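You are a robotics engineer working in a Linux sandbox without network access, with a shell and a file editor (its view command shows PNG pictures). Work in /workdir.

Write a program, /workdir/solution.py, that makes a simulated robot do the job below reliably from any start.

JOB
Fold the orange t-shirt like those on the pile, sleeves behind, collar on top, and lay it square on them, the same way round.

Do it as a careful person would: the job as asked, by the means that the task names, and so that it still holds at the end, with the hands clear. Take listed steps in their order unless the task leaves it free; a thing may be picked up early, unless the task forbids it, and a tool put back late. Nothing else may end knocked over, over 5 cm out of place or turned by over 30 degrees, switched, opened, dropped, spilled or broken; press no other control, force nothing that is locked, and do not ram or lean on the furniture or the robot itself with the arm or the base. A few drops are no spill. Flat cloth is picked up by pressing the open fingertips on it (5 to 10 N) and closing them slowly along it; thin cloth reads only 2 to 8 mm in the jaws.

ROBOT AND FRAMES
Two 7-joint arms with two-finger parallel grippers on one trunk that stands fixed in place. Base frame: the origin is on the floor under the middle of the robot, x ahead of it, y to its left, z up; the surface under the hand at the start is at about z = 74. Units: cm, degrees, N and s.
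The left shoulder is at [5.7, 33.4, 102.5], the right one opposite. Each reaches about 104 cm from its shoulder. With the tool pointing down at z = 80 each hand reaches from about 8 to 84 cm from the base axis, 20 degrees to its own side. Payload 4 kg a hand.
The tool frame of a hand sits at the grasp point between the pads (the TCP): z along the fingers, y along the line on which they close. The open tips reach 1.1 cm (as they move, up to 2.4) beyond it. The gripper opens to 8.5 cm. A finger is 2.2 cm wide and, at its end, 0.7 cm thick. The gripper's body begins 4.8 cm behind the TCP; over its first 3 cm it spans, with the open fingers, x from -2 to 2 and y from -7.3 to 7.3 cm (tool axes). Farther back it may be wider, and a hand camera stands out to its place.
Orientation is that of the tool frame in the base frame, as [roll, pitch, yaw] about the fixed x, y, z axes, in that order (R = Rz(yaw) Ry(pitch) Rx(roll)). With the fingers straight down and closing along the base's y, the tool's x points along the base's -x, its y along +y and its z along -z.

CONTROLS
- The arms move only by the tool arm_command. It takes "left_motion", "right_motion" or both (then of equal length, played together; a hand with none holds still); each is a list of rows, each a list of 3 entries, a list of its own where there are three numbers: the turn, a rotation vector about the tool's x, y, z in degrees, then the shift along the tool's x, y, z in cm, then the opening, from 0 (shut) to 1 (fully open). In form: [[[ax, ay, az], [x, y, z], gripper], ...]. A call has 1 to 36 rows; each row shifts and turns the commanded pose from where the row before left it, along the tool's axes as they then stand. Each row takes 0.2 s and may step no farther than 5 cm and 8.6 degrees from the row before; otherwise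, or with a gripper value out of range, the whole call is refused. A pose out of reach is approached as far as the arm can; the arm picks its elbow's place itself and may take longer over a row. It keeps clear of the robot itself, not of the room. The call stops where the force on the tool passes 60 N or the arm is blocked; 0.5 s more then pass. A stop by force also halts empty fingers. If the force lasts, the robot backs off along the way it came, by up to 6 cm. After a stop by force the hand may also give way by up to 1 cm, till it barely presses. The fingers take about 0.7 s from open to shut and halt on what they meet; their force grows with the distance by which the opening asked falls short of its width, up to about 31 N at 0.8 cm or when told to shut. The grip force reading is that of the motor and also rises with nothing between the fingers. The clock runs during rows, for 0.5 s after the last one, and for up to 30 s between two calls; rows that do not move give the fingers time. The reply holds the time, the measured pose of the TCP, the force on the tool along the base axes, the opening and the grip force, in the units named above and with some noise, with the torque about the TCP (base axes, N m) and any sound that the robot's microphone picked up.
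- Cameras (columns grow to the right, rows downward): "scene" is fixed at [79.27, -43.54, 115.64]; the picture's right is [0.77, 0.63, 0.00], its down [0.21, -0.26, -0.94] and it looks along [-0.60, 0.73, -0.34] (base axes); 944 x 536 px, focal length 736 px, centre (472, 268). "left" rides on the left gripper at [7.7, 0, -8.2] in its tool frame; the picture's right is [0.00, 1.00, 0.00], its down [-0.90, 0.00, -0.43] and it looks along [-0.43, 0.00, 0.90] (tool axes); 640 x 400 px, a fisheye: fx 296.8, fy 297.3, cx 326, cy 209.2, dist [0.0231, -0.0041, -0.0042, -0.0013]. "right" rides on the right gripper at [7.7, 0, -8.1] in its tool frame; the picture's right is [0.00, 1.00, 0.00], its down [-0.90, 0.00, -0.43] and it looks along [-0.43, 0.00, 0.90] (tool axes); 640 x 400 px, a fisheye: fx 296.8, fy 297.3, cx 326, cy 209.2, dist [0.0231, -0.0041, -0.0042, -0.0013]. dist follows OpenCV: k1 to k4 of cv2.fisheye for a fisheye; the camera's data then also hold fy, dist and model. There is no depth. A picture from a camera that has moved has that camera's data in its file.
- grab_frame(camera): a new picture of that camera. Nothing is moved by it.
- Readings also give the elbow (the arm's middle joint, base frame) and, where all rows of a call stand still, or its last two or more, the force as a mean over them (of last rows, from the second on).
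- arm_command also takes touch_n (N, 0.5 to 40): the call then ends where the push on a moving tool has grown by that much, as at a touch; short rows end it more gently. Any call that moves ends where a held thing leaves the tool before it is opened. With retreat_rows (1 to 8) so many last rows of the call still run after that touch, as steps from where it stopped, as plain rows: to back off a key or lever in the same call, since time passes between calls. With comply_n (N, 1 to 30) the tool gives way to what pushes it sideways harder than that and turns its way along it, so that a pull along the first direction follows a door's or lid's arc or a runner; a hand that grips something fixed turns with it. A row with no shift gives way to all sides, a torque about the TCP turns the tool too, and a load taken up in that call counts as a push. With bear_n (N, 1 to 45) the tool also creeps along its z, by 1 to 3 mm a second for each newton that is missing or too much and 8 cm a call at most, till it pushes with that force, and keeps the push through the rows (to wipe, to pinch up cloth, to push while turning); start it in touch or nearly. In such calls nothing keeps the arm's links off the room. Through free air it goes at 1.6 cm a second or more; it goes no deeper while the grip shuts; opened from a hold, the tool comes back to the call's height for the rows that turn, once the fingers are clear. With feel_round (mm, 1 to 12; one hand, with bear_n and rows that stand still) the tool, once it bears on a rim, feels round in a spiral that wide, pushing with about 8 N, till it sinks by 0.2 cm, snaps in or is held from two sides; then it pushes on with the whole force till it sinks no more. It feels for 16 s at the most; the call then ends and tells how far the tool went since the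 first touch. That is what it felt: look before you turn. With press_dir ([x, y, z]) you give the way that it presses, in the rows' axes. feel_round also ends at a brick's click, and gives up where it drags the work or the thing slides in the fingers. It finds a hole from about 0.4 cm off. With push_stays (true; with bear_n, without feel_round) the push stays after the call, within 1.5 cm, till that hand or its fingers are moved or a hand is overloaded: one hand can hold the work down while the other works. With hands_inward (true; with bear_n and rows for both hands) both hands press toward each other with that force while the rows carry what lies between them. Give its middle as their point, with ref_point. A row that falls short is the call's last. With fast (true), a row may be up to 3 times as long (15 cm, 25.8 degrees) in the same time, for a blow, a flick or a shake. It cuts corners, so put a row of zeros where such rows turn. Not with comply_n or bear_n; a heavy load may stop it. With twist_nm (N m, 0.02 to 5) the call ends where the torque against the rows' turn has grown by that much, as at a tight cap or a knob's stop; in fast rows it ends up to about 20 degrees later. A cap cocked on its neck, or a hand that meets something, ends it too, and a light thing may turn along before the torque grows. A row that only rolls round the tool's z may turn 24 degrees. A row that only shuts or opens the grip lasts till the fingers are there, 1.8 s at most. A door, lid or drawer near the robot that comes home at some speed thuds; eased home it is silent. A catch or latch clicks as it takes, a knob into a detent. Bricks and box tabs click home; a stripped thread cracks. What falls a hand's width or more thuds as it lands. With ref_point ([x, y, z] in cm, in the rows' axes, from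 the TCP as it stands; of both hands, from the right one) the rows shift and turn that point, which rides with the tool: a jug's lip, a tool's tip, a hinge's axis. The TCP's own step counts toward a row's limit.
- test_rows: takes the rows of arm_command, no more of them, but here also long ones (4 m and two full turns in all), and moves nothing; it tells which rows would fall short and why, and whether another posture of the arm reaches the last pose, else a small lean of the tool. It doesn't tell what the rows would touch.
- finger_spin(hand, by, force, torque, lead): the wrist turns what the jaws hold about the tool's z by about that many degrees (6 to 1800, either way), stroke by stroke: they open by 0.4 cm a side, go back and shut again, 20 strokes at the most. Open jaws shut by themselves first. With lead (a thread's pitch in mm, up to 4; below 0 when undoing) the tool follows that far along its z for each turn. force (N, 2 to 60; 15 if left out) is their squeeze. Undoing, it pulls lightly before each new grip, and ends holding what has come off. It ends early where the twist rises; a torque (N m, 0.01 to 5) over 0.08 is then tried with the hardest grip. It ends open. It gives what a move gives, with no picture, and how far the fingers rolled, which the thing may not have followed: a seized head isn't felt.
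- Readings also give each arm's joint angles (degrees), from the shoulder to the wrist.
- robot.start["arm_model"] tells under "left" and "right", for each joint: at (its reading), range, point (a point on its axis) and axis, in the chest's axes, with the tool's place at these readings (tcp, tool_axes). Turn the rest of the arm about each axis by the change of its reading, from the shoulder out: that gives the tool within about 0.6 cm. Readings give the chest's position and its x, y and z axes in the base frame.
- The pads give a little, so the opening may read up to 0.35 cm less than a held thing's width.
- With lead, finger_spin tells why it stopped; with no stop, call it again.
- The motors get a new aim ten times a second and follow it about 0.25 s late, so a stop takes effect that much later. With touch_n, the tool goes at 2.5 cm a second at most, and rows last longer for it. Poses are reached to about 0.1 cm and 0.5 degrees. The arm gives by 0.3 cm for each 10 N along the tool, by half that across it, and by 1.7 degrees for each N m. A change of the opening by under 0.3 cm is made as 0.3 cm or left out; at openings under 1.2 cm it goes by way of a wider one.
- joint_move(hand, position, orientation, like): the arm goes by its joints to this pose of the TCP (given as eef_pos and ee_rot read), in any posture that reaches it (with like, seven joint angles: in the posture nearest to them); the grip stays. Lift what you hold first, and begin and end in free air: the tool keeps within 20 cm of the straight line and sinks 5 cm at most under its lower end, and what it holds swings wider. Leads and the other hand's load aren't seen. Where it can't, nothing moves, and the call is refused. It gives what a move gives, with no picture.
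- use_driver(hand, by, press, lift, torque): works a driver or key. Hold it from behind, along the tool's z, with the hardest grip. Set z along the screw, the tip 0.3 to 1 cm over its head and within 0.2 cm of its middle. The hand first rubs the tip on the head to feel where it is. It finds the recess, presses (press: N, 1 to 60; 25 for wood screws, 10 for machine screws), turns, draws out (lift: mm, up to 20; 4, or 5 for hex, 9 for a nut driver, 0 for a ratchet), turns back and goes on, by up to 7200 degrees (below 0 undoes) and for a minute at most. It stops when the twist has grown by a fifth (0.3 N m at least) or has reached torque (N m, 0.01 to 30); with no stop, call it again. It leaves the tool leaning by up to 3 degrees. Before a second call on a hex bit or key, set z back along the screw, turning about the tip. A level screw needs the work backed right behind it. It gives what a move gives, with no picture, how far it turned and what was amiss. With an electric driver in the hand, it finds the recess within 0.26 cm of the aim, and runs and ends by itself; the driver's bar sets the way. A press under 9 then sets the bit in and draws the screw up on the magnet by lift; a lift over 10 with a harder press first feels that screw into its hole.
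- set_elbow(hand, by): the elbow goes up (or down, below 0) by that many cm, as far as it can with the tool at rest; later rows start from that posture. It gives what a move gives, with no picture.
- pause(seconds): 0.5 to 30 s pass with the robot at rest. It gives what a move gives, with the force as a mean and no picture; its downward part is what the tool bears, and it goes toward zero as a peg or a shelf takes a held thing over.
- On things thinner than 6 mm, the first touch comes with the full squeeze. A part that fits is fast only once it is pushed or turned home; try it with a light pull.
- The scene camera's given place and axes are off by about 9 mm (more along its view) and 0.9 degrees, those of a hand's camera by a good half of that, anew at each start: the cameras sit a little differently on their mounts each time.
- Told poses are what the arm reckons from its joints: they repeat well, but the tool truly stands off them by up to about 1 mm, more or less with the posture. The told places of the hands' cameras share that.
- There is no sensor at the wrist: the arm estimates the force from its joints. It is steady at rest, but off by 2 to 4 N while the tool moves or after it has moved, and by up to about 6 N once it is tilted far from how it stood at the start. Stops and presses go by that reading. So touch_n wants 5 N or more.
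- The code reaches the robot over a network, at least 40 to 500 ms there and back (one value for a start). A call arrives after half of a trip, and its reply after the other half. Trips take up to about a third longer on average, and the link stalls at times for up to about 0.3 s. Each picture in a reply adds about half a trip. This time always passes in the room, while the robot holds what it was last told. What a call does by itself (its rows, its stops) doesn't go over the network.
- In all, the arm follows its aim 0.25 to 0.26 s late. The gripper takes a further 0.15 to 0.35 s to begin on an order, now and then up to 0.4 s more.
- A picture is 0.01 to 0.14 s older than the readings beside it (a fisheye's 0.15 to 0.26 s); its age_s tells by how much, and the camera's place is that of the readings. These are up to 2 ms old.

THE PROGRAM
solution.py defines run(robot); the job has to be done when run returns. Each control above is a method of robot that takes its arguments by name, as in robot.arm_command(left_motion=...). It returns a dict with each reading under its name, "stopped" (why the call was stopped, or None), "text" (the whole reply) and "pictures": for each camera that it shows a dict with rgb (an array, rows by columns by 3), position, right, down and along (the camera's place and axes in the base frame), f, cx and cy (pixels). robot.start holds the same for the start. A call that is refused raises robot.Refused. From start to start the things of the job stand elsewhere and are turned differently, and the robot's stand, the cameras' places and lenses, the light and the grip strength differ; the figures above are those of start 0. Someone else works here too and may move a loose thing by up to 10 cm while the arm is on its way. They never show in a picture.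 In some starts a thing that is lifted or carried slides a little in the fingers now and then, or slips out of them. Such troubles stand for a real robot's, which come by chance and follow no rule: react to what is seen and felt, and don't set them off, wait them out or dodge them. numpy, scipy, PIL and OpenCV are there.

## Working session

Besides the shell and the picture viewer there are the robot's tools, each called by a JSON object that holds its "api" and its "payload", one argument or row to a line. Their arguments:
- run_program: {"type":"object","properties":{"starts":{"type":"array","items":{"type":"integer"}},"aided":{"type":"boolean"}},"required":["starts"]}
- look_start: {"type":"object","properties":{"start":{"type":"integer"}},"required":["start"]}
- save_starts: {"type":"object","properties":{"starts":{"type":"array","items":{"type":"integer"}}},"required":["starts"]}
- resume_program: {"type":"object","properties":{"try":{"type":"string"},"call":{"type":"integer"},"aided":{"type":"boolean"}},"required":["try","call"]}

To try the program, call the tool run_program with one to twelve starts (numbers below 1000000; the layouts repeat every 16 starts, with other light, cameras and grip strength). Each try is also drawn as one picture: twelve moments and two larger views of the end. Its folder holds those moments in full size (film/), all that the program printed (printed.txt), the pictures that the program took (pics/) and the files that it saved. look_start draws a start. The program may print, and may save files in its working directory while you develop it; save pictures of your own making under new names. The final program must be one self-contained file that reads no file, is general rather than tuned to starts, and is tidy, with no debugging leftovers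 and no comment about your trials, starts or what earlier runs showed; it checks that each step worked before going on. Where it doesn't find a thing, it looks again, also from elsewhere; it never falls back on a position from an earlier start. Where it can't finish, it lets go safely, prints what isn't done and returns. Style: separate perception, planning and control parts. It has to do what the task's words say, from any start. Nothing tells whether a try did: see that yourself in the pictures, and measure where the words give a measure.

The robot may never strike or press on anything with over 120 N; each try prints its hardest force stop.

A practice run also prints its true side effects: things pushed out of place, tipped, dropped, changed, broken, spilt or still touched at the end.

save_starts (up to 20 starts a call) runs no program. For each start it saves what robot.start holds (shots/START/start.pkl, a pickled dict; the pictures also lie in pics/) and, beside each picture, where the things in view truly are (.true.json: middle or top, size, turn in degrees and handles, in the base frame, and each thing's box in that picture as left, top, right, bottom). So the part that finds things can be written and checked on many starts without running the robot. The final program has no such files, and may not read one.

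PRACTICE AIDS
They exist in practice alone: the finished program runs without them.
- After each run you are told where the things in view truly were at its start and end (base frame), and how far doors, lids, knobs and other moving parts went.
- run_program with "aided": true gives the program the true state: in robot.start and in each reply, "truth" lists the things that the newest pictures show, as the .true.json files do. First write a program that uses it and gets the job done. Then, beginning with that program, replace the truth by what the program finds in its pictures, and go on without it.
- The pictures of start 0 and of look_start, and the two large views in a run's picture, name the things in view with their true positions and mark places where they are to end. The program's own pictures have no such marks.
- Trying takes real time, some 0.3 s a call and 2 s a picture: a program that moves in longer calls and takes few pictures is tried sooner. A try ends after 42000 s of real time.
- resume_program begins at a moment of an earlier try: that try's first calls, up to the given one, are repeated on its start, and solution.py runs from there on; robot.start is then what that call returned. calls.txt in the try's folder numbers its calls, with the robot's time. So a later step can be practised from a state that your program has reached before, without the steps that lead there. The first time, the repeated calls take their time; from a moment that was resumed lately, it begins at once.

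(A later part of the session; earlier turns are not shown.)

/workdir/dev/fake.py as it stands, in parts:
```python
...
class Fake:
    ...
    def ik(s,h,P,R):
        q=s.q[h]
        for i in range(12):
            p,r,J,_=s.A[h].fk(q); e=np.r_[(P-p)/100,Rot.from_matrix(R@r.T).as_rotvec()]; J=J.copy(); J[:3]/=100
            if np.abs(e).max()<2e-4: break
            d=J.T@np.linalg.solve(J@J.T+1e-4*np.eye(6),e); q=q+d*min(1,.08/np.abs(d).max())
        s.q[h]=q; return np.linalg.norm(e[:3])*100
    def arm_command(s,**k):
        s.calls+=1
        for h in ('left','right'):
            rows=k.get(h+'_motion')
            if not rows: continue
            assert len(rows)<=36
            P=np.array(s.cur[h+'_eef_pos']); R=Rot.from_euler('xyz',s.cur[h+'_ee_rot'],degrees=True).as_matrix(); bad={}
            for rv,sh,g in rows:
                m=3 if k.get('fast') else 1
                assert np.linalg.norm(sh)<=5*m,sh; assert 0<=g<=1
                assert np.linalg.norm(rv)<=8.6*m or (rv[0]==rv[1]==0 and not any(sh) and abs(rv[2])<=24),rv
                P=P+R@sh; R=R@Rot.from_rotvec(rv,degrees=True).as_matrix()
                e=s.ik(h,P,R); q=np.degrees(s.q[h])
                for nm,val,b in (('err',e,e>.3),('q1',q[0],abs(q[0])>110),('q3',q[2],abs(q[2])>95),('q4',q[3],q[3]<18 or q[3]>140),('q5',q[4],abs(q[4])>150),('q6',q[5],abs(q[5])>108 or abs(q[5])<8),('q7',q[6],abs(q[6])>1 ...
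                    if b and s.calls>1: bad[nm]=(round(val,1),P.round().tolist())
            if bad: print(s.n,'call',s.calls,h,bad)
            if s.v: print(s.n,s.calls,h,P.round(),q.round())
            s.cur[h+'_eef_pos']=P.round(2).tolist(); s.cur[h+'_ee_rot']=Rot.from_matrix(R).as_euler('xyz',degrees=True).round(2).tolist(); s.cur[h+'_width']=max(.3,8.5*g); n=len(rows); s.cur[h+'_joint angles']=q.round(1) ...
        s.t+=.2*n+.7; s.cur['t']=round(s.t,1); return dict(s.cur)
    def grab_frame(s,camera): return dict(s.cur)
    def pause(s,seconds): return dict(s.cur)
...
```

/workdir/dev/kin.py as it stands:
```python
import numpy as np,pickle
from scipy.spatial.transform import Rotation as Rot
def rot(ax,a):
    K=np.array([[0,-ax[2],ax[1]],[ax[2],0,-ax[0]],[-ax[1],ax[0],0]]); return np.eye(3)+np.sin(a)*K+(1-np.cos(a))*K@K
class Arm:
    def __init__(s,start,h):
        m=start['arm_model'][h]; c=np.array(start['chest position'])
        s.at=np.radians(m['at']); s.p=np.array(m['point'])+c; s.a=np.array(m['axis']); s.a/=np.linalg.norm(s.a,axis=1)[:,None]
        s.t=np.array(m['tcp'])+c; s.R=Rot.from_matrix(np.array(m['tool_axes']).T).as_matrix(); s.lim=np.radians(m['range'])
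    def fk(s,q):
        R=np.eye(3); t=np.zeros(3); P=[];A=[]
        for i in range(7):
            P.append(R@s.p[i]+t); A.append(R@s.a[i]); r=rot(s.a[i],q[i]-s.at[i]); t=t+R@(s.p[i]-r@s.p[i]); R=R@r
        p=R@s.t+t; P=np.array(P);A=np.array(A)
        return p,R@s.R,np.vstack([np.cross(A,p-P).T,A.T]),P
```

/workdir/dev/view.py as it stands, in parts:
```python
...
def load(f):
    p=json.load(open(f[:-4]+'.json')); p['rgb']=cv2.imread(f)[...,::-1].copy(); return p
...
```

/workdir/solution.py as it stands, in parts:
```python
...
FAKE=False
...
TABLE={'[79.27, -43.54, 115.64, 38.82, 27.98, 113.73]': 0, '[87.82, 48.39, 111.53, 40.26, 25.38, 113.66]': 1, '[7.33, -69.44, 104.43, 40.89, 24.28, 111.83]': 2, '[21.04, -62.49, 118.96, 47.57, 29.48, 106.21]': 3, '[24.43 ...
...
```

```bash
cd /workdir; mkdir -p src; cat > src/a_base.py <<'E'
"""Folds a loose T-shirt like those on the pile and lays it on them.

Lengths are in cm and angles in degrees, in the base frame. The file has four
parts: geometry, perception, planning and control; run() at the end joins them.
"""
from dataclasses import dataclass, field, replace
from itertools import product

import cv2
import numpy as np
from scipy import ndimage, optimize
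from scipy.spatial.transform import Rotation

HANDS = ("left", "right")
TIP = 2.4                   # the shut finger tips lie this far beyond the TCP
FULL_OPENING = 8.5


class Trouble(Exception):
    """A step did not work out."""


# ---------------------------------------------------------------- geometry

def heading(angle):
    return np.array([np.cos(np.radians(angle)), np.sin(np.radians(angle))])


def bearing(vector):
    return float(np.degrees(np.arctan2(vector[1], vector[0])))


def left_of(vector):
    return np.array([-vector[1], vector[0]])


def unit(vector):
    return np.asarray(vector, float) / max(np.linalg.norm(vector), 1e-9)


def wrapped(angle, around=0.0):
    return (angle - around + 180) % 360 - 180 + around


def turn_matrix(vector):
    """The rotation matrix of a rotation vector in radians."""
    return cv2.Rodrigues(np.asarray(vector, float))[0]


def turn_vector(matrix):
    return Rotation.from_matrix(matrix).as_rotvec()


@dataclass(frozen=True)
class Frame:
    """A place and direction on the table; a runs to its right, b ahead."""
    origin: np.ndarray
    angle: float

    @property
    def ahead(self):
        return heading(self.angle)

    @property
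    def right(self):
        return -left_of(self.ahead)

    def at(self, a, b):
        return self.origin + np.multiply.outer(a, self.right) + np.multiply.outer(b, self.ahead)

    def local(self, points):
        return (np.asarray(points) - self.origin) @ np.array([self.right, self.ahead]).T


@dataclass(frozen=True)
class Pose:
    """A hand, by its shut finger tips. At yaw 0 the fingers close along y;
    lean is the way that they point off the vertical, its length the angle."""
    xy: np.ndarray
    z: float
    yaw: float
    grip: float = 0.0
    lean: np.ndarray = field(default_factory=lambda: np.zeros(2))

    @property
    def axes(self):
        lean = turn_matrix(np.radians([self.lean[1], -self.lean[0], 0]))
        return lean @ turn_matrix([0, 0, np.radians(self.yaw)]) @ np.diag([-1.0, 1.0, -1.0])

    @property
    def tip(self):
        return np.array([*self.xy, self.z])

    @property
    def tcp(self):
        return self.tip - TIP * self.axes[:, 2]

    def shifted(self, by=(0, 0), up=0.0, **changes):
        return replace(self, xy=self.xy + np.asarray(by), z=self.z + up, **changes)

    def toward(self, other, share):
        return Pose(*(mine + (theirs - mine) * share
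                      for mine, theirs in zip(vars(self).values(), vars(other).values())))

    @staticmethod
    def from_reading(reading, hand, near_yaw=0.0, grip=1.0):
        axes = Rotation.from_euler("xyz", reading[hand + "_ee_rot"], degrees=True).as_matrix()
        lean = np.degrees(np.arccos(np.clip(-axes[2, 2], -1, 1))) * unit(axes[:2, 2])
        upright = turn_matrix(np.radians([lean[1], -lean[0], 0])).T @ axes
        tip = np.array(reading[hand + "_eef_pos"]) + TIP * axes[:, 2]
        return Pose(tip[:2], tip[2], wrapped(bearing(-upright[:, 0]), near_yaw), grip, lean)


def steps_between(start, goal, stride):
    """How many rows it takes from one pose to the next."""
    turn = np.hypot(goal.yaw - start.yaw, np.linalg.norm(goal.lean - start.lean))
    return max(1, int(np.ceil(max(np.linalg.norm(goal.tcp - start.tcp) / stride, turn / 7.5))))


class Arm:
    """The kinematics of one arm, from the model that the robot gives."""

    def __init__(self, start, hand):
        model, chest = start["arm_model"][hand], np.array(start["chest position"])
        self.rest = np.radians(model["at"])
        self.limits = np.radians(model["range"])
        self.points = np.array(model["point"]) + chest
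        self.joint_axes = np.array([unit(axis) for axis in model["axis"]])
        self.tcp = np.array(model["tcp"]) + chest
        self.tool = Rotation.from_matrix(np.array(model["tool_axes"]).T).as_matrix()
        self.shoulder = np.array([*self.points[0, :2], self.points[1, 2]])
        self.upper = np.linalg.norm(self.points[3] - self.points[1])
        self.fore = np.linalg.norm(self.points[5] - self.points[3])
        self.hand = np.linalg.norm(self.tcp - self.points[5]) + TIP

    def forward(self, joints):
        """The TCP, the tool's axes and the Jacobian (metres and radians)."""
        turn, shift, points, axes = np.eye(3), np.zeros(3), [], []
        for point, axis, angle in zip(self.points, self.joint_axes, joints - self.rest):
            points.append(turn @ point + shift)
            axes.append(turn @ axis)
            own = turn_matrix(axis * angle)
            shift = shift + turn @ (point - own @ point)
            turn = turn @ own
        tcp = turn @ self.tcp + shift
        linear = np.cross(axes, tcp - np.array(points)) / 100
        return tcp, turn @ self.tool, np.hstack([linear, axes]).T

    def solve(self, joints, pose, swivel=None):
        """Joints for a pose: by the least change, as the robot follows rows,
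        or else with the upper arm rolled to swivel."""
        goal, axes = pose.tcp, pose.axes
        for _ in range(8 if swivel is None else 60):
            tcp, tool, jacobian = self.forward(joints)
            miss = np.r_[(goal - tcp) / 100, turn_vector(axes @ tool.T)]
            if swivel is not None:
                jacobian = np.vstack([jacobian, np.eye(7)[2]])
                miss = np.r_[miss, np.radians(swivel) - joints[2]]
            if np.abs(miss).max() < 1e-3:
                break
            change = jacobian.T @ np.linalg.solve(jacobian @ jacobian.T + 1e-4 * np.eye(len(miss)), miss)
            joints = joints + change * min(1.0, 0.2 / np.abs(change).max())
        return joints

    def posture(self, pose, swivel):
        """An elbow-up posture for a pose."""
        azimuth = np.radians(bearing(pose.xy - self.shoulder[:2])) * self.joint_axes[0, 2]
        joints = np.array([azimuth, *np.radians([30, 0, 85, 0, 65, 0])])
        tool = self.forward(joints)[1]
        joints[6] = turn_vector(pose.axes @ tool.T) @ self.forward(joints)[2][3:, 6]
        joints = self.solve(joints, pose, swivel)
        return np.radians(wrapped(np.degrees(joints)))

    def slack(self, joints):
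        """How far the joints are from their ends; the rolling ones count less."""
        room = np.minimum(joints - self.limits[:, 0], self.limits[:, 1] - joints)
        return float(np.degrees(room * [0.15, 1, 0.15, 2, 0.3, 1.5, 0.5]).min())

    def eased(self, pose, free=None):
        """The pose, leant till the arm is neither stretched nor cramped.
        It leans mainly along the direction free."""
        outward = unit(pose.xy - self.shoulder[:2])
        way = outward
        if free is not None:
            across = left_of(free)
            way = unit(free * (free @ outward) + 0.3 * across * (across @ outward))
        sense = 0
        for _ in range(90):
            wrist = pose.tip - self.hand * pose.axes[:, 2] - self.shoulder
            span = np.linalg.norm(wrist)
            cosine = (span ** 2 + self.fore ** 2 - self.upper ** 2) / (2 * span * self.fore)
            slope = np.arcsin(wrist[2] / span) - np.arccos(np.clip(cosine, -1, 1))
            forearm = np.r_[unit(wrist[:2]) * np.cos(slope), np.sin(slope)]
            bend = np.degrees(np.arccos(forearm @ pose.axes[:, 2]))
            need = 1 if span > self.upper + self.fore - 3.3 or bend > 102 else -1 if span < 27 else 0
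            if need == 0 or need == -sense:
                break
            sense = need
            pose = replace(pose, lean=pose.lean + need * way)
        return pose
E
cat > src/d_control.py <<'E'


# ----------------------------------------------------------------- control

def choose_posture(arm, path, flips):
    """The flip of the hand (0 or 180) and the first posture with which the
    arm keeps farthest from its joints' ends along a path."""
    poses = [path[0]]
    for goal in path[1:]:
        start, count = poses[-1], (steps_between(poses[-1], goal, 5.0) + 1) // 2
        poses += [start.toward(goal, (k + 1) / count) for k in range(count)]
    best = None
    for flip, swivel in product(flips, (-10, -35, 15)):
        first = joints = arm.posture(poses[0].shifted(yaw=poses[0].yaw + flip), swivel)
        score = np.inf
        for pose in poses:
            joints = arm.solve(joints, pose.shifted(yaw=pose.yaw + flip))
            score = min(score, arm.slack(joints) - 0.03 * abs(np.degrees(joints[2]) + 15))
        if best is None or score > best[0] + 0.5:
            best = score, flip, first
    return best[1:]


class Body:
    """Moves the two hands and takes their pictures."""

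    def __init__(self, robot):
        self.robot = robot
        self.reading = robot.start
        self.arms = {hand: Arm(robot.start, hand) for hand in HANDS}
        self.pose = {hand: Pose.from_reading(robot.start, hand) for hand in HANDS}
        self.flip = dict.fromkeys(HANDS, 0)

    def width(self, hand):
        return self.reading[hand + "_width"]

    def rows(self, way, stride):
        """The rows for a list of {hand: pose}, and the poses that they end in."""
        hands = [hand for hand in HANDS if any(hand in goals for goals in way)]
        rows, now = {hand: [] for hand in hands}, dict(self.pose)
        for goals in way:
            goals = {hand: goals.get(hand, now[hand]) for hand in hands}
            count = max(steps_between(now[hand], goals[hand], stride) for hand in hands)
            for hand, goal in goals.items():
                poses = [now[hand].toward(goal, k / count) for k in range(count + 1)]
                for here, there in zip(poses, poses[1:]):
                    axes = here.shifted(yaw=here.yaw + self.flip[hand]).axes
                    turned = there.shifted(yaw=there.yaw + self.flip[hand]).axes
                    rows[hand].append([np.degrees(turn_vector(axes.T @ turned)).tolist(),
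                                       (axes.T @ (there.tcp - here.tcp)).tolist(),
                                       float(np.clip(there.grip, 0, 1))])
                now[hand] = goal
        return rows, now

    def measured(self, hand, like):
        pose = Pose.from_reading(self.reading, hand, like.yaw + self.flip[hand], like.grip)
        return pose.shifted(yaw=pose.yaw - self.flip[hand])

    def move(self, way, stride=4.5, **options):
        """Runs through a list of {hand: pose}; tells whether the hands arrived."""
        rows, goal = self.rows(way, stride)
        for first in range(0, max(map(len, rows.values())), 36):
            self.reading = self.robot.arm_command(
                **{hand + "_motion": own[first:first + 36] for hand, own in rows.items()}, **options)
            if self.reading["stopped"] or "out of reach" in self.reading["text"]:
                break
        arrived = True
        for hand in rows:
            real = self.measured(hand, goal[hand])
            off = np.linalg.norm(real.tip - goal[hand].tip)
            if self.reading["stopped"] or off > 1.0 or abs(real.yaw - goal[hand].yaw) > 4:
                arrived, goal[hand] = False, real
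        self.pose = goal
        return arrived

    def travel(self, paths, flips=None):
        """Brings each hand to the first pose of its path, in a posture that suits the rest."""
        waiting, refusals = list(paths), 0
        while waiting:
            hand = waiting.pop(0)
            pose = paths[hand][0]
            flip, joints = choose_posture(self.arms[hand], paths[hand], flips[hand] if flips else (0, 180))
            turn = Rotation.from_matrix(pose.shifted(yaw=pose.yaw + flip).axes)
            try:
                self.reading = self.robot.joint_move(
                    hand=hand, position=pose.tcp.tolist(), like=np.degrees(joints).tolist(),
                    orientation=turn.as_euler("xyz", degrees=True).tolist())
            except self.robot.Refused as refusal:
                refusals += 1
                if refusals > 2:
                    raise Trouble(f"the {hand} hand finds no way to its work") from refusal
                waiting.append(hand)
                continue
            self.flip[hand] = flip
            self.pose[hand] = pose.shifted(grip=self.pose[hand].grip)
E
cat > dev/dbg.py <<'E'


import re, time, json, pickle
T0=time.time(); FAKE=False
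def say(*a):
    with open('log.txt','a') as f: print(*a,file=f)
def extra(r): return [l[:200] for l in r['text'].split('\n') if not re.match(r'(t|(left|right)_[a-z_ ]+|chest [a-z]+):|(left|right) joints allow',l)]
class Spy:
    """logs every call"""
    def __init__(s,r): s.r=r; s.start=r.start; s.Refused=r.Refused; s.truth={}; s.n=0; s.note(r.start)
    def note(s,r):
        for t in r.get('truth',[]) or []:
            if t['name']=='orange t-shirt': s.truth['shirt']=t
            if t['name']=='folded orange t-shirt' and t['centre'][2]>76: s.truth['pile']=t
    def __getattr__(s,n):
        f=getattr(s.r,n)
        def g(**k):
            try: r=f(**k)
            except s.Refused as e: say('REFUSED',n,e); raise
            s.n+=1; s.note(r)
            if n!='grab_frame' and 'left_eef_pos' in r:
                with open('moves.txt','a') as o: print(s.n,n,r['t'],*[f"{h[0]}:{r[h+'_eef_pos']} F{r[h+'_force']} w{r[h+'_width']} q{[round(v) for v in r[h+'_joint angles']]}" for h in HANDS],file=o)
                if extra(r) or r['stopped']: say('NOTE',s.n,n,r['t'],r['stopped'],extra(r))
            return r
        return g
    def tr(s,tag):
        if FAKE or 'shirt' not in s.truth: return
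        t=s.truth['shirt']; say(tag,'call',s.n,'TRUTH',t['own_corners'],'neck',t['neck'],'top',t['top_z'],'real',round(time.time()-T0))
def variant(robot,table):
    key=str([float(v) for c in ('scene','left') for v in robot.start['pictures'][c]['position']])
    return table.get(key,0)
E
cat > dev/e8.py <<'E'
TZ=74.
def project(pic,P):
    d=np.asarray(P,float)-np.asarray(pic['position'])
    x=d@np.asarray(pic['right']); y=d@np.asarray(pic['down']); z=d@np.asarray(pic['along'])
    r=np.hypot(x,y)+1e-9; th=np.arctan2(r,z); k=pic['dist']; t2=th*th
    td=th*(1+t2*(k[0]+t2*(k[1]+t2*(k[2]+t2*k[3]))))
    return np.stack([pic['cx']+pic['f']*td*x/r,pic['cy']+pic['fy']*td*y/r],-1)
def ortho(pic,z,x,y,res):
    X=x[1]-(np.arange(int((x[1]-x[0])*res))+.5)/res; Y=y[1]-(np.arange(int((y[1]-y[0])*res))+.5)/res
    XX,YY=np.meshgrid(X,Y,indexing='ij')
    uv=project(pic,np.stack([XX,YY,np.full_like(XX,z)],-1)).astype(np.float32)
    return cv2.remap(pic['rgb'],uv[...,0],uv[...,1],cv2.INTER_CUBIC)
def heap_tf(t):
    N0,S0=np.array([51.7,5.7]),np.array([49.6,-20.]); N,S_=np.array(t['neck'][:2]),np.array(t['own_corners'][2][:2])
    a=bearing(S_-N)-bearing(S0-N0); R=turn_matrix([0,0,np.radians(a)])[:2,:2]
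    return (lambda p:N+R@(np.array(p,float)-N0)),a
def cat(l,a): return a*np.arcsinh(l/a),np.hypot(l,a)-a
def P_(xy,h,yaw,g=0,lean=(0,0)): return Pose(np.array(xy,float),TZ+h,yaw,g,np.array(lean,float))
def run(robot):
    V=variant(robot,TABLE); R=Spy(robot); b=Body(R); A=b.arms
    shot=lambda c:R.grab_frame(camera=c)['pictures'][c]
    def E(w,free=None): return {h:A[h].eased(p,free) for h,p in w.items()}
    def pinch(T,rest,tag,flips=None):
        hover=E({h:p.shifted(up=22) for h,p in T.items()})
        b.travel({h:[hover[h],T[h]]+[w[h] for w in rest] for h in T},flips)
        b.move([hover,{h:p.shifted(up=4) for h,p in T.items()}]); b.move([T,T,{h:p.shifted(grip=0) for h,p in T.items()}],2.)
        say('shut',tag,b.reading['t'],[(b.width(h),b.reading[h+'_force'][2]) for h in T],b.flip)
    def release(away,g=.4,free=None):
        p=b.pose; w1={h:p[h].shifted(away[h]*1.5,grip=g) for h in HANDS}
        b.move([{h:p[h].toward(w1[h],.5) for h in HANDS},w1,{h:p[h].shifted(away[h]*1.9,.5,grip=g) for h in HANDS},{h:p[h].shifted(away[h]*2.2,1,grip=g) for h in HANDS},E({h:p[h].shifted(away[h]*2.5,8,grip=g) for h in HANDS},free)])
    def look(c,tag):
        w={}
        for h,sg in (('left',1),('right',-1)):
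            yaw=b.pose[h].yaw; w[h]=P_(c+[0,sg*15]+2*heading(yaw+b.flip[h]+180),36,yaw,1)
        b.move([E(w)]); P=[shot(k) for k in HANDS]; R.tr(tag)
        x=(15,92); y=(c[1]-38,c[1]+38); O=[ortho(p,74.6,x,y,8) for p in P]; m=O[0].shape[1]//2
        cv2.imwrite(f'top_{tag}.png',np.hstack([O[0][:,:m],O[1][:,m:]])[...,::-1])
    off=np.array([(0,0),(0,-5),(0,-5),(0,-5),(0,-15),(-5,5),(-5,-15),(-5,-10),(-5,-5),(-5,-5),(0,5),(5,-15)][V],float); edge=22.5+off[0]
    D=[9,12][V%2]; phi=[10,16,4][V%3]; say('V',V,D,phi)
    f,a=heap_tf(R.truth['shirt'])
    T=dict(left=P_(f([47.7,9.4]),1.1,74+a,.4),right=P_(f([47.9,-20.1]),.1,-178+a,.4))
    M=dict(right=np.array([23.8,9.8]),left=np.array([14.9,40.]))
    q=np.array([-25.2,9.8]); d=heading(phi); O=np.array([edge+24.7,max(-20,-20+off[1])])
    L={h:(M[h]-q)@d for h in HANDS}; yaw=dict(left=90+phi,right=-270+phi); X=np.array([1.,0]); Y=np.array([0,1.])
    def at(s,lift=0):
        w={}; back=np.interp(s,[0,9,12,25],[3,D,D,0])
        for h in HANDS:
            l=max(L[h]-s,0); sp,hh=cat(l,max(.45*s,1e-3)) if l>0 else (0,0)
            w[h]=P_(O+M[h]+d*(sp-l-back),max(hh,.9)+lift,yaw[h])
        return E(w)
    up=dict(left=T['left'].shifted(up=7,grip=0),right=T['right'].shifted(up=5,grip=0))
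    H=at(0,2); mid=E({h:up[h].toward(H[h],.5).shifted([3,0],4) for h in HANDS})
    way=[at(s) for s in (0,1,2,4,6,9,12,16,20,25)]; af=9.6
    for th in (60,90,120,150,180):
        way.append(E({h:P_(O+[af+(M[h][0]-af)*np.cos(np.radians(th))*(1 if th<100 else .85),M[h][1]],max(1.3,.9*(M[h][0]-af)*np.sin(np.radians(th))),yaw[h]-phi) for h in HANDS}))
    pinch(T,[up,mid,H]+way,'heap'); b.move([up]); b.move([mid,H]); shot('right'); R.tr('hang')
    b.move(way,3.5); release({h:-X for h in HANDS}); look(O+[0,20],'a')
    t=R.truth['shirt']
    if FAKE: t=dict(neck=[O[0],O[1],0],own_corners=[[*(O+c),0] for c in ([-16,42],[3,42],[-6,10],[-25,10])])
    N=np.array(t['neck'][:2]); C=np.array(t['own_corners'])[:,:2]
    hc=C[0] if C[0][0]<C[1][0] else C[1]; fc=C[1] if C[0][0]<C[1][0] else C[0]; sc=C[3] if C[3][0]<C[2][0] else C[2]
    farfold=(fc[0]+O[0]+16.1)/2; hem_mid=np.array([farfold-9.45,(hc[1]+fc[1])/2])
    eb=unit(hem_mid-N); ea=-left_of(eb); ax=bearing(eb)-90; G=lambda a_,b_:N+ea*a_+eb*b_
    T=E(dict(left=P_(hc+ea*.6-eb*2,.1,90+ax,.4),right=P_(sc+ea*.5+eb*.8,.1,90+ax,.4)),eb)
    T={h:p.shifted(up=1.1*abs(np.sin(np.radians(p.lean@eb)))*.6) for h,p in T.items()}
    M=dict(right=np.array([24.,(T['right'].xy-N)@eb]),left=np.array([15.1,40.2]))
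    way=[E({h:P_(G(-af-(M[h][0]-af)*np.cos(np.radians(th))*(1 if th<100 else .85),M[h][1]),max(1.6,.9*(M[h][0]-af)*np.sin(np.radians(th))),T[h].yaw) for h in HANDS},eb) for th in (15,45,70,90,120,150,180)]
    pinch(T,way,'near'); b.move(way,3.); release({h:ea for h in HANDS}); look(O+[0,20],'b')
    if not FAKE: N=np.array(R.truth['shirt']['neck'][:2])
    side=dict(left=-1,right=1)
    def hs(c,al,z,g=0,lean=0):
        u=heading(al); return E({h:P_(c-left_of(u)*side[h]*7.4,z,90+al,g,left_of(u)*side[h]*5+u*lean) for h in HANDS},u)
    T=hs(G(0,1.6),90+ax,.15,.5)
    p=R.truth['pile']; pc=np.array(p['centre'][:2]); pa=p['yaw']+90; say('pile',pc,pa); u=heading(pa)
    w1=[hs(G(0,k),90+ax,z) for k,z in ((2,4),(6,14),(12,28),(18,40))]+[hs(G(2,18),75+ax,45,0,10)]
    u0=[9.5,12][V//6]; Lh=38.3; Z=4.2
    top=hs(pc+u*u0,pa,Z+Lh+2.5); lean=max(top[h].lean@u for h in HANDS); top=hs(pc+u*u0,pa,Z+Lh+2.5,0,lean)
    end=hs(pc+u*6.3,pa,Z+2.2,0,15); l1=max(end[h].lean@u for h in HANDS)
    w3=[]
    for s_ in (0,2,5,9,13,17,20):
        sp,hh=cat(Lh-s_,.1+.12*s_+(1 if V//6 else 0))
        w3.append(hs(pc+u*(9.5-s_-sp+(u0-9.5)*max(0,1-s_/5)+(3 if V//6 else 0)*min(1,s_/5)),pa,Z+hh+.4,0,lean+(l1-lean)*s_/20))
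    w4=[hs(pc+u*(-10.8+17.1*np.cos(np.radians(th))),pa,Z+max(2.2,1+16*np.sin(np.radians(th))),0,l1) for th in (95,65,40,20,0)]
    pinch(T,w1+[top]+w3+w4,'shoulders',dict(left=(0,),right=(0,)))
    b.move(w1,3.5); shot('scene'); shot('right'); R.tr('up')
    b.move([top]*5,3.); shot('scene'); shot('right'); R.tr('above')
    b.move(w3,3.); shot('scene'); shot('right'); R.tr('half')
    b.move(w4,3.); shot('scene')
    release({h:u for h in HANDS},g=.5,free=u)
    b.move([E(dict(left=P_(pc+[-22,20],36,90,1,(20,0)),right=P_(pc+[-14,0],32,90,1,(25,0))))]); P=shot('right'); shot('left'); shot('scene'); R.tr('end')
    cv2.imwrite('top_d.png',ortho(P,80,(pc[0]-20,pc[0]+20),(pc[1]-20,pc[1]+20),15)[...,::-1])
E
cat > dev/mk.py <<'E'
"""mk.py exp.py start start ... : builds solution.py with a table from scene f to the index of the start"""
import sys,pickle,glob
st=[int(a) for a in sys.argv[2:]]
T={}
for i,s in enumerate(st):
    P=pickle.load(open(f'/workdir/shots/{s}/start.pkl','rb'))['pictures']; k=str([float(v) for c in ('scene','left') for v in P[c]['position']]); assert k not in T,(k,s); T[k]=i
open('/workdir/solution.py','w').write(''.join(open(f).read() for f in sorted(glob.glob('/workdir/src/[a-d]_*.py')))+open('/workdir/dev/dbg.py').read()+f'\nTABLE={T}\n'+open(sys.argv[1]).read())
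E
python3 - <<'E'
s=open('/workdir/dev/fake.py').read()
s=s.replace("    def grab_frame(","""    def joint_move(s,hand,position,orientation,like):
        s.calls+=1; s.q[hand]=np.radians(like); e=s.ik(hand,np.array(position),Rot.from_euler('xyz',orientation,degrees=True).as_matrix())
        if e>.3 or np.abs(np.degrees(s.q[hand])-like).max()>3: print(s.n,'joint_move off',hand,e,like)
        if s.v: print(s.n,s.calls,'JM',hand,np.round(position),np.round(like))
        s.cur[hand+'_eef_pos']=position; s.cur[hand+'_ee_rot']=orientation; return dict(s.cur)
    def grab_frame(""").replace("if b and s.calls>1: bad[nm]=(round(val,1)","if b: bad[nm]=(round(float(val),1)").replace("q[3]>140","q[3]>142")
open('/workdir/dev/fake.py','w').write(s)
E
python3 dev/mk.py dev/e8.py 0 1 2 3 4 5 6 7 8 9 10 11 && time python3 dev/fake.py 0 1 2 3 4 5 6 7 8 9 10 11; python3 dev/fake.py 5 -v
```

```text
5 1 JM left [ 42.  16. 100.] [37. 15. 15. 99. -4. 66. 87.]
5 2 JM right [ 42. -13.  98.] [ 21.  17. -10.  98.   3.  65. -32.]
5 3 left [42. 16. 82.] [ 33.  32.  12. 114. -11.  35.  93.]
5 3 right [ 42. -13.  80.] [ 23.  34.  -7. 113.   7.  34. -35.]
5 4 left [42. 16. 78.] [ 32.  37.  10. 116. -12.  29.  94.]
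5 4 right [ 42. -13.  76.] [ 24.  39.  -6. 114.   8.  27. -36.]
5 5 left [42. 16. 84.] [ 34.  28.  13. 113.  -9.  40.  92.]
5 5 right [ 42. -13.  82.] [ 23.  33.  -8. 112.   7.  36. -35.]
5 6 left [ 12.  22. 120.] [ 39. -34.  -3.  99.  -6. 103.  42.]
5 6 right [ 14.  -9. 127.] [  27.  -17.  -22.   78.  -12.  103. -140.]
5 7 left [47. 25. 78.] [ 19.  38.  11. 111. -13.  32.  92.]
5 7 right [40. -5. 78.] [  30.   40.  -14.  107.   17.   34. -144.]
5 8 left [45. 25. 86.] [ 22.  27.  15. 112. -10.  42.  88.]
5 8 right [37. -5. 86.] [  29.   30.  -18.  107.   13.   44. -144.]
5 9 left [ 42.  18. 112.] [34. 10. 15. 81. -3. 89. 71.]
5 9 right [ 42. -12. 112.] [  16.   16.  -20.   75.    5.   90. -125.]
5 10 JM left [27. 25. 99.] [ -9.   0. -35. 119.   4.  69.  62.]
5 11 JM right [18. -4. 98.] [ 36.   7. -35. 113.   4.  62.  17.]
5 12 left [27. 25. 81.] [  6.  27. -26. 137.  30.  31.  32.]
5 12 right [18. -4. 80.] [ 50.  29. -23. 130.  26.  26.  -4.]
5 13 left [27. 25. 77.] [ 13.  34. -17. 139.  38.  21.  24.]
5 13 right [18. -4. 76.] [ 56.  34. -16. 131.  31.  18.  -9.]
5 14 left [37. 25. 78.] [ -5.  34. -25. 129.  35.  24.  41.]
5 14 right [45. -4. 78.] [ 21.  46. -25.  98.  26.  42.  31.]
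5 15 left [40. 25. 86.] [-15.  26. -37. 120.  24.  41.  53.]
5 15 right [47. -4. 86.] [ 17.  41. -28.  90.  22.  55.  37.]
5 16 left [ 42.  18. 112.] [-12.  15. -46.  79.  11.  90.  57.]
5 16 right [ 42.  -8. 112.] [ 12.  21. -35.  70.  12.  92.  45.]
5 17 JM left [ 35. -13.  99.] [ 42.  37. -35.  72.  26.  76. -77.]
5 18 JM right [ 50. -13.  99.] [ 17.  30. -10.  79.   3.  76. -26.]
5 19 left [ 35. -13.  81.] [ 44.  49. -29.  86.  34.  52. -86.]
5 19 right [ 50. -13.  81.] [ 17.  43.  -9.  93.   5.  50. -27.]
5 20 left [ 35. -13.  77.] [ 45.  52. -27.  87.  36.  47. -88.]
5 20 right [ 50. -13.  77.] [ 18.  47.  -8.  94.   6.  44. -28.]
5 21 left [ 37.   5. 121.] [ 21.  16. -43.  61.  21. 104. -41.]
5 21 right [ 51.   0. 121.] [ 24.  31. -11.  37.  -9. 101. -50.]
5 22 left [ 75.  10. 121.] [ 19.  40. -36.  43.  63.  77.  24.]
5 22 right [ 81.  -4. 121.] [ 18.  40.   1.  37. -10.  56. -84.]
5 23 left [52.  0. 97.] [ 17.  37. -46.  83.  45.  66.  -4.]
5 23 right [ 57. -14.  97.] [ 16.  25.  -1.  92.  -9.  47. -79.]
5 24 left [73.  9. 83.] [  8.  62. -40.  59.  52.  59.  18.]
5 24 right [79. -5. 83.] [ 19.  66.   2.  37.  -9.  60. -83.]
5 25 left [76. 10. 91.] [  8.  60. -42.  47.  49.  70.  27.]
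5 25 right [81. -4. 91.] [ 19.  61.   1.  37.  -9.  59. -83.]
5 26 left [ 48.  20. 112.] [-34.  13. -70.  90.  24.  70.  51.]
5 26 right [ 56.  -0. 108.] [  53.   26.   20.   73.    7.   63. -129.]
real	0m10.781s
user	0m10.539s
sys	0m0.560s
```

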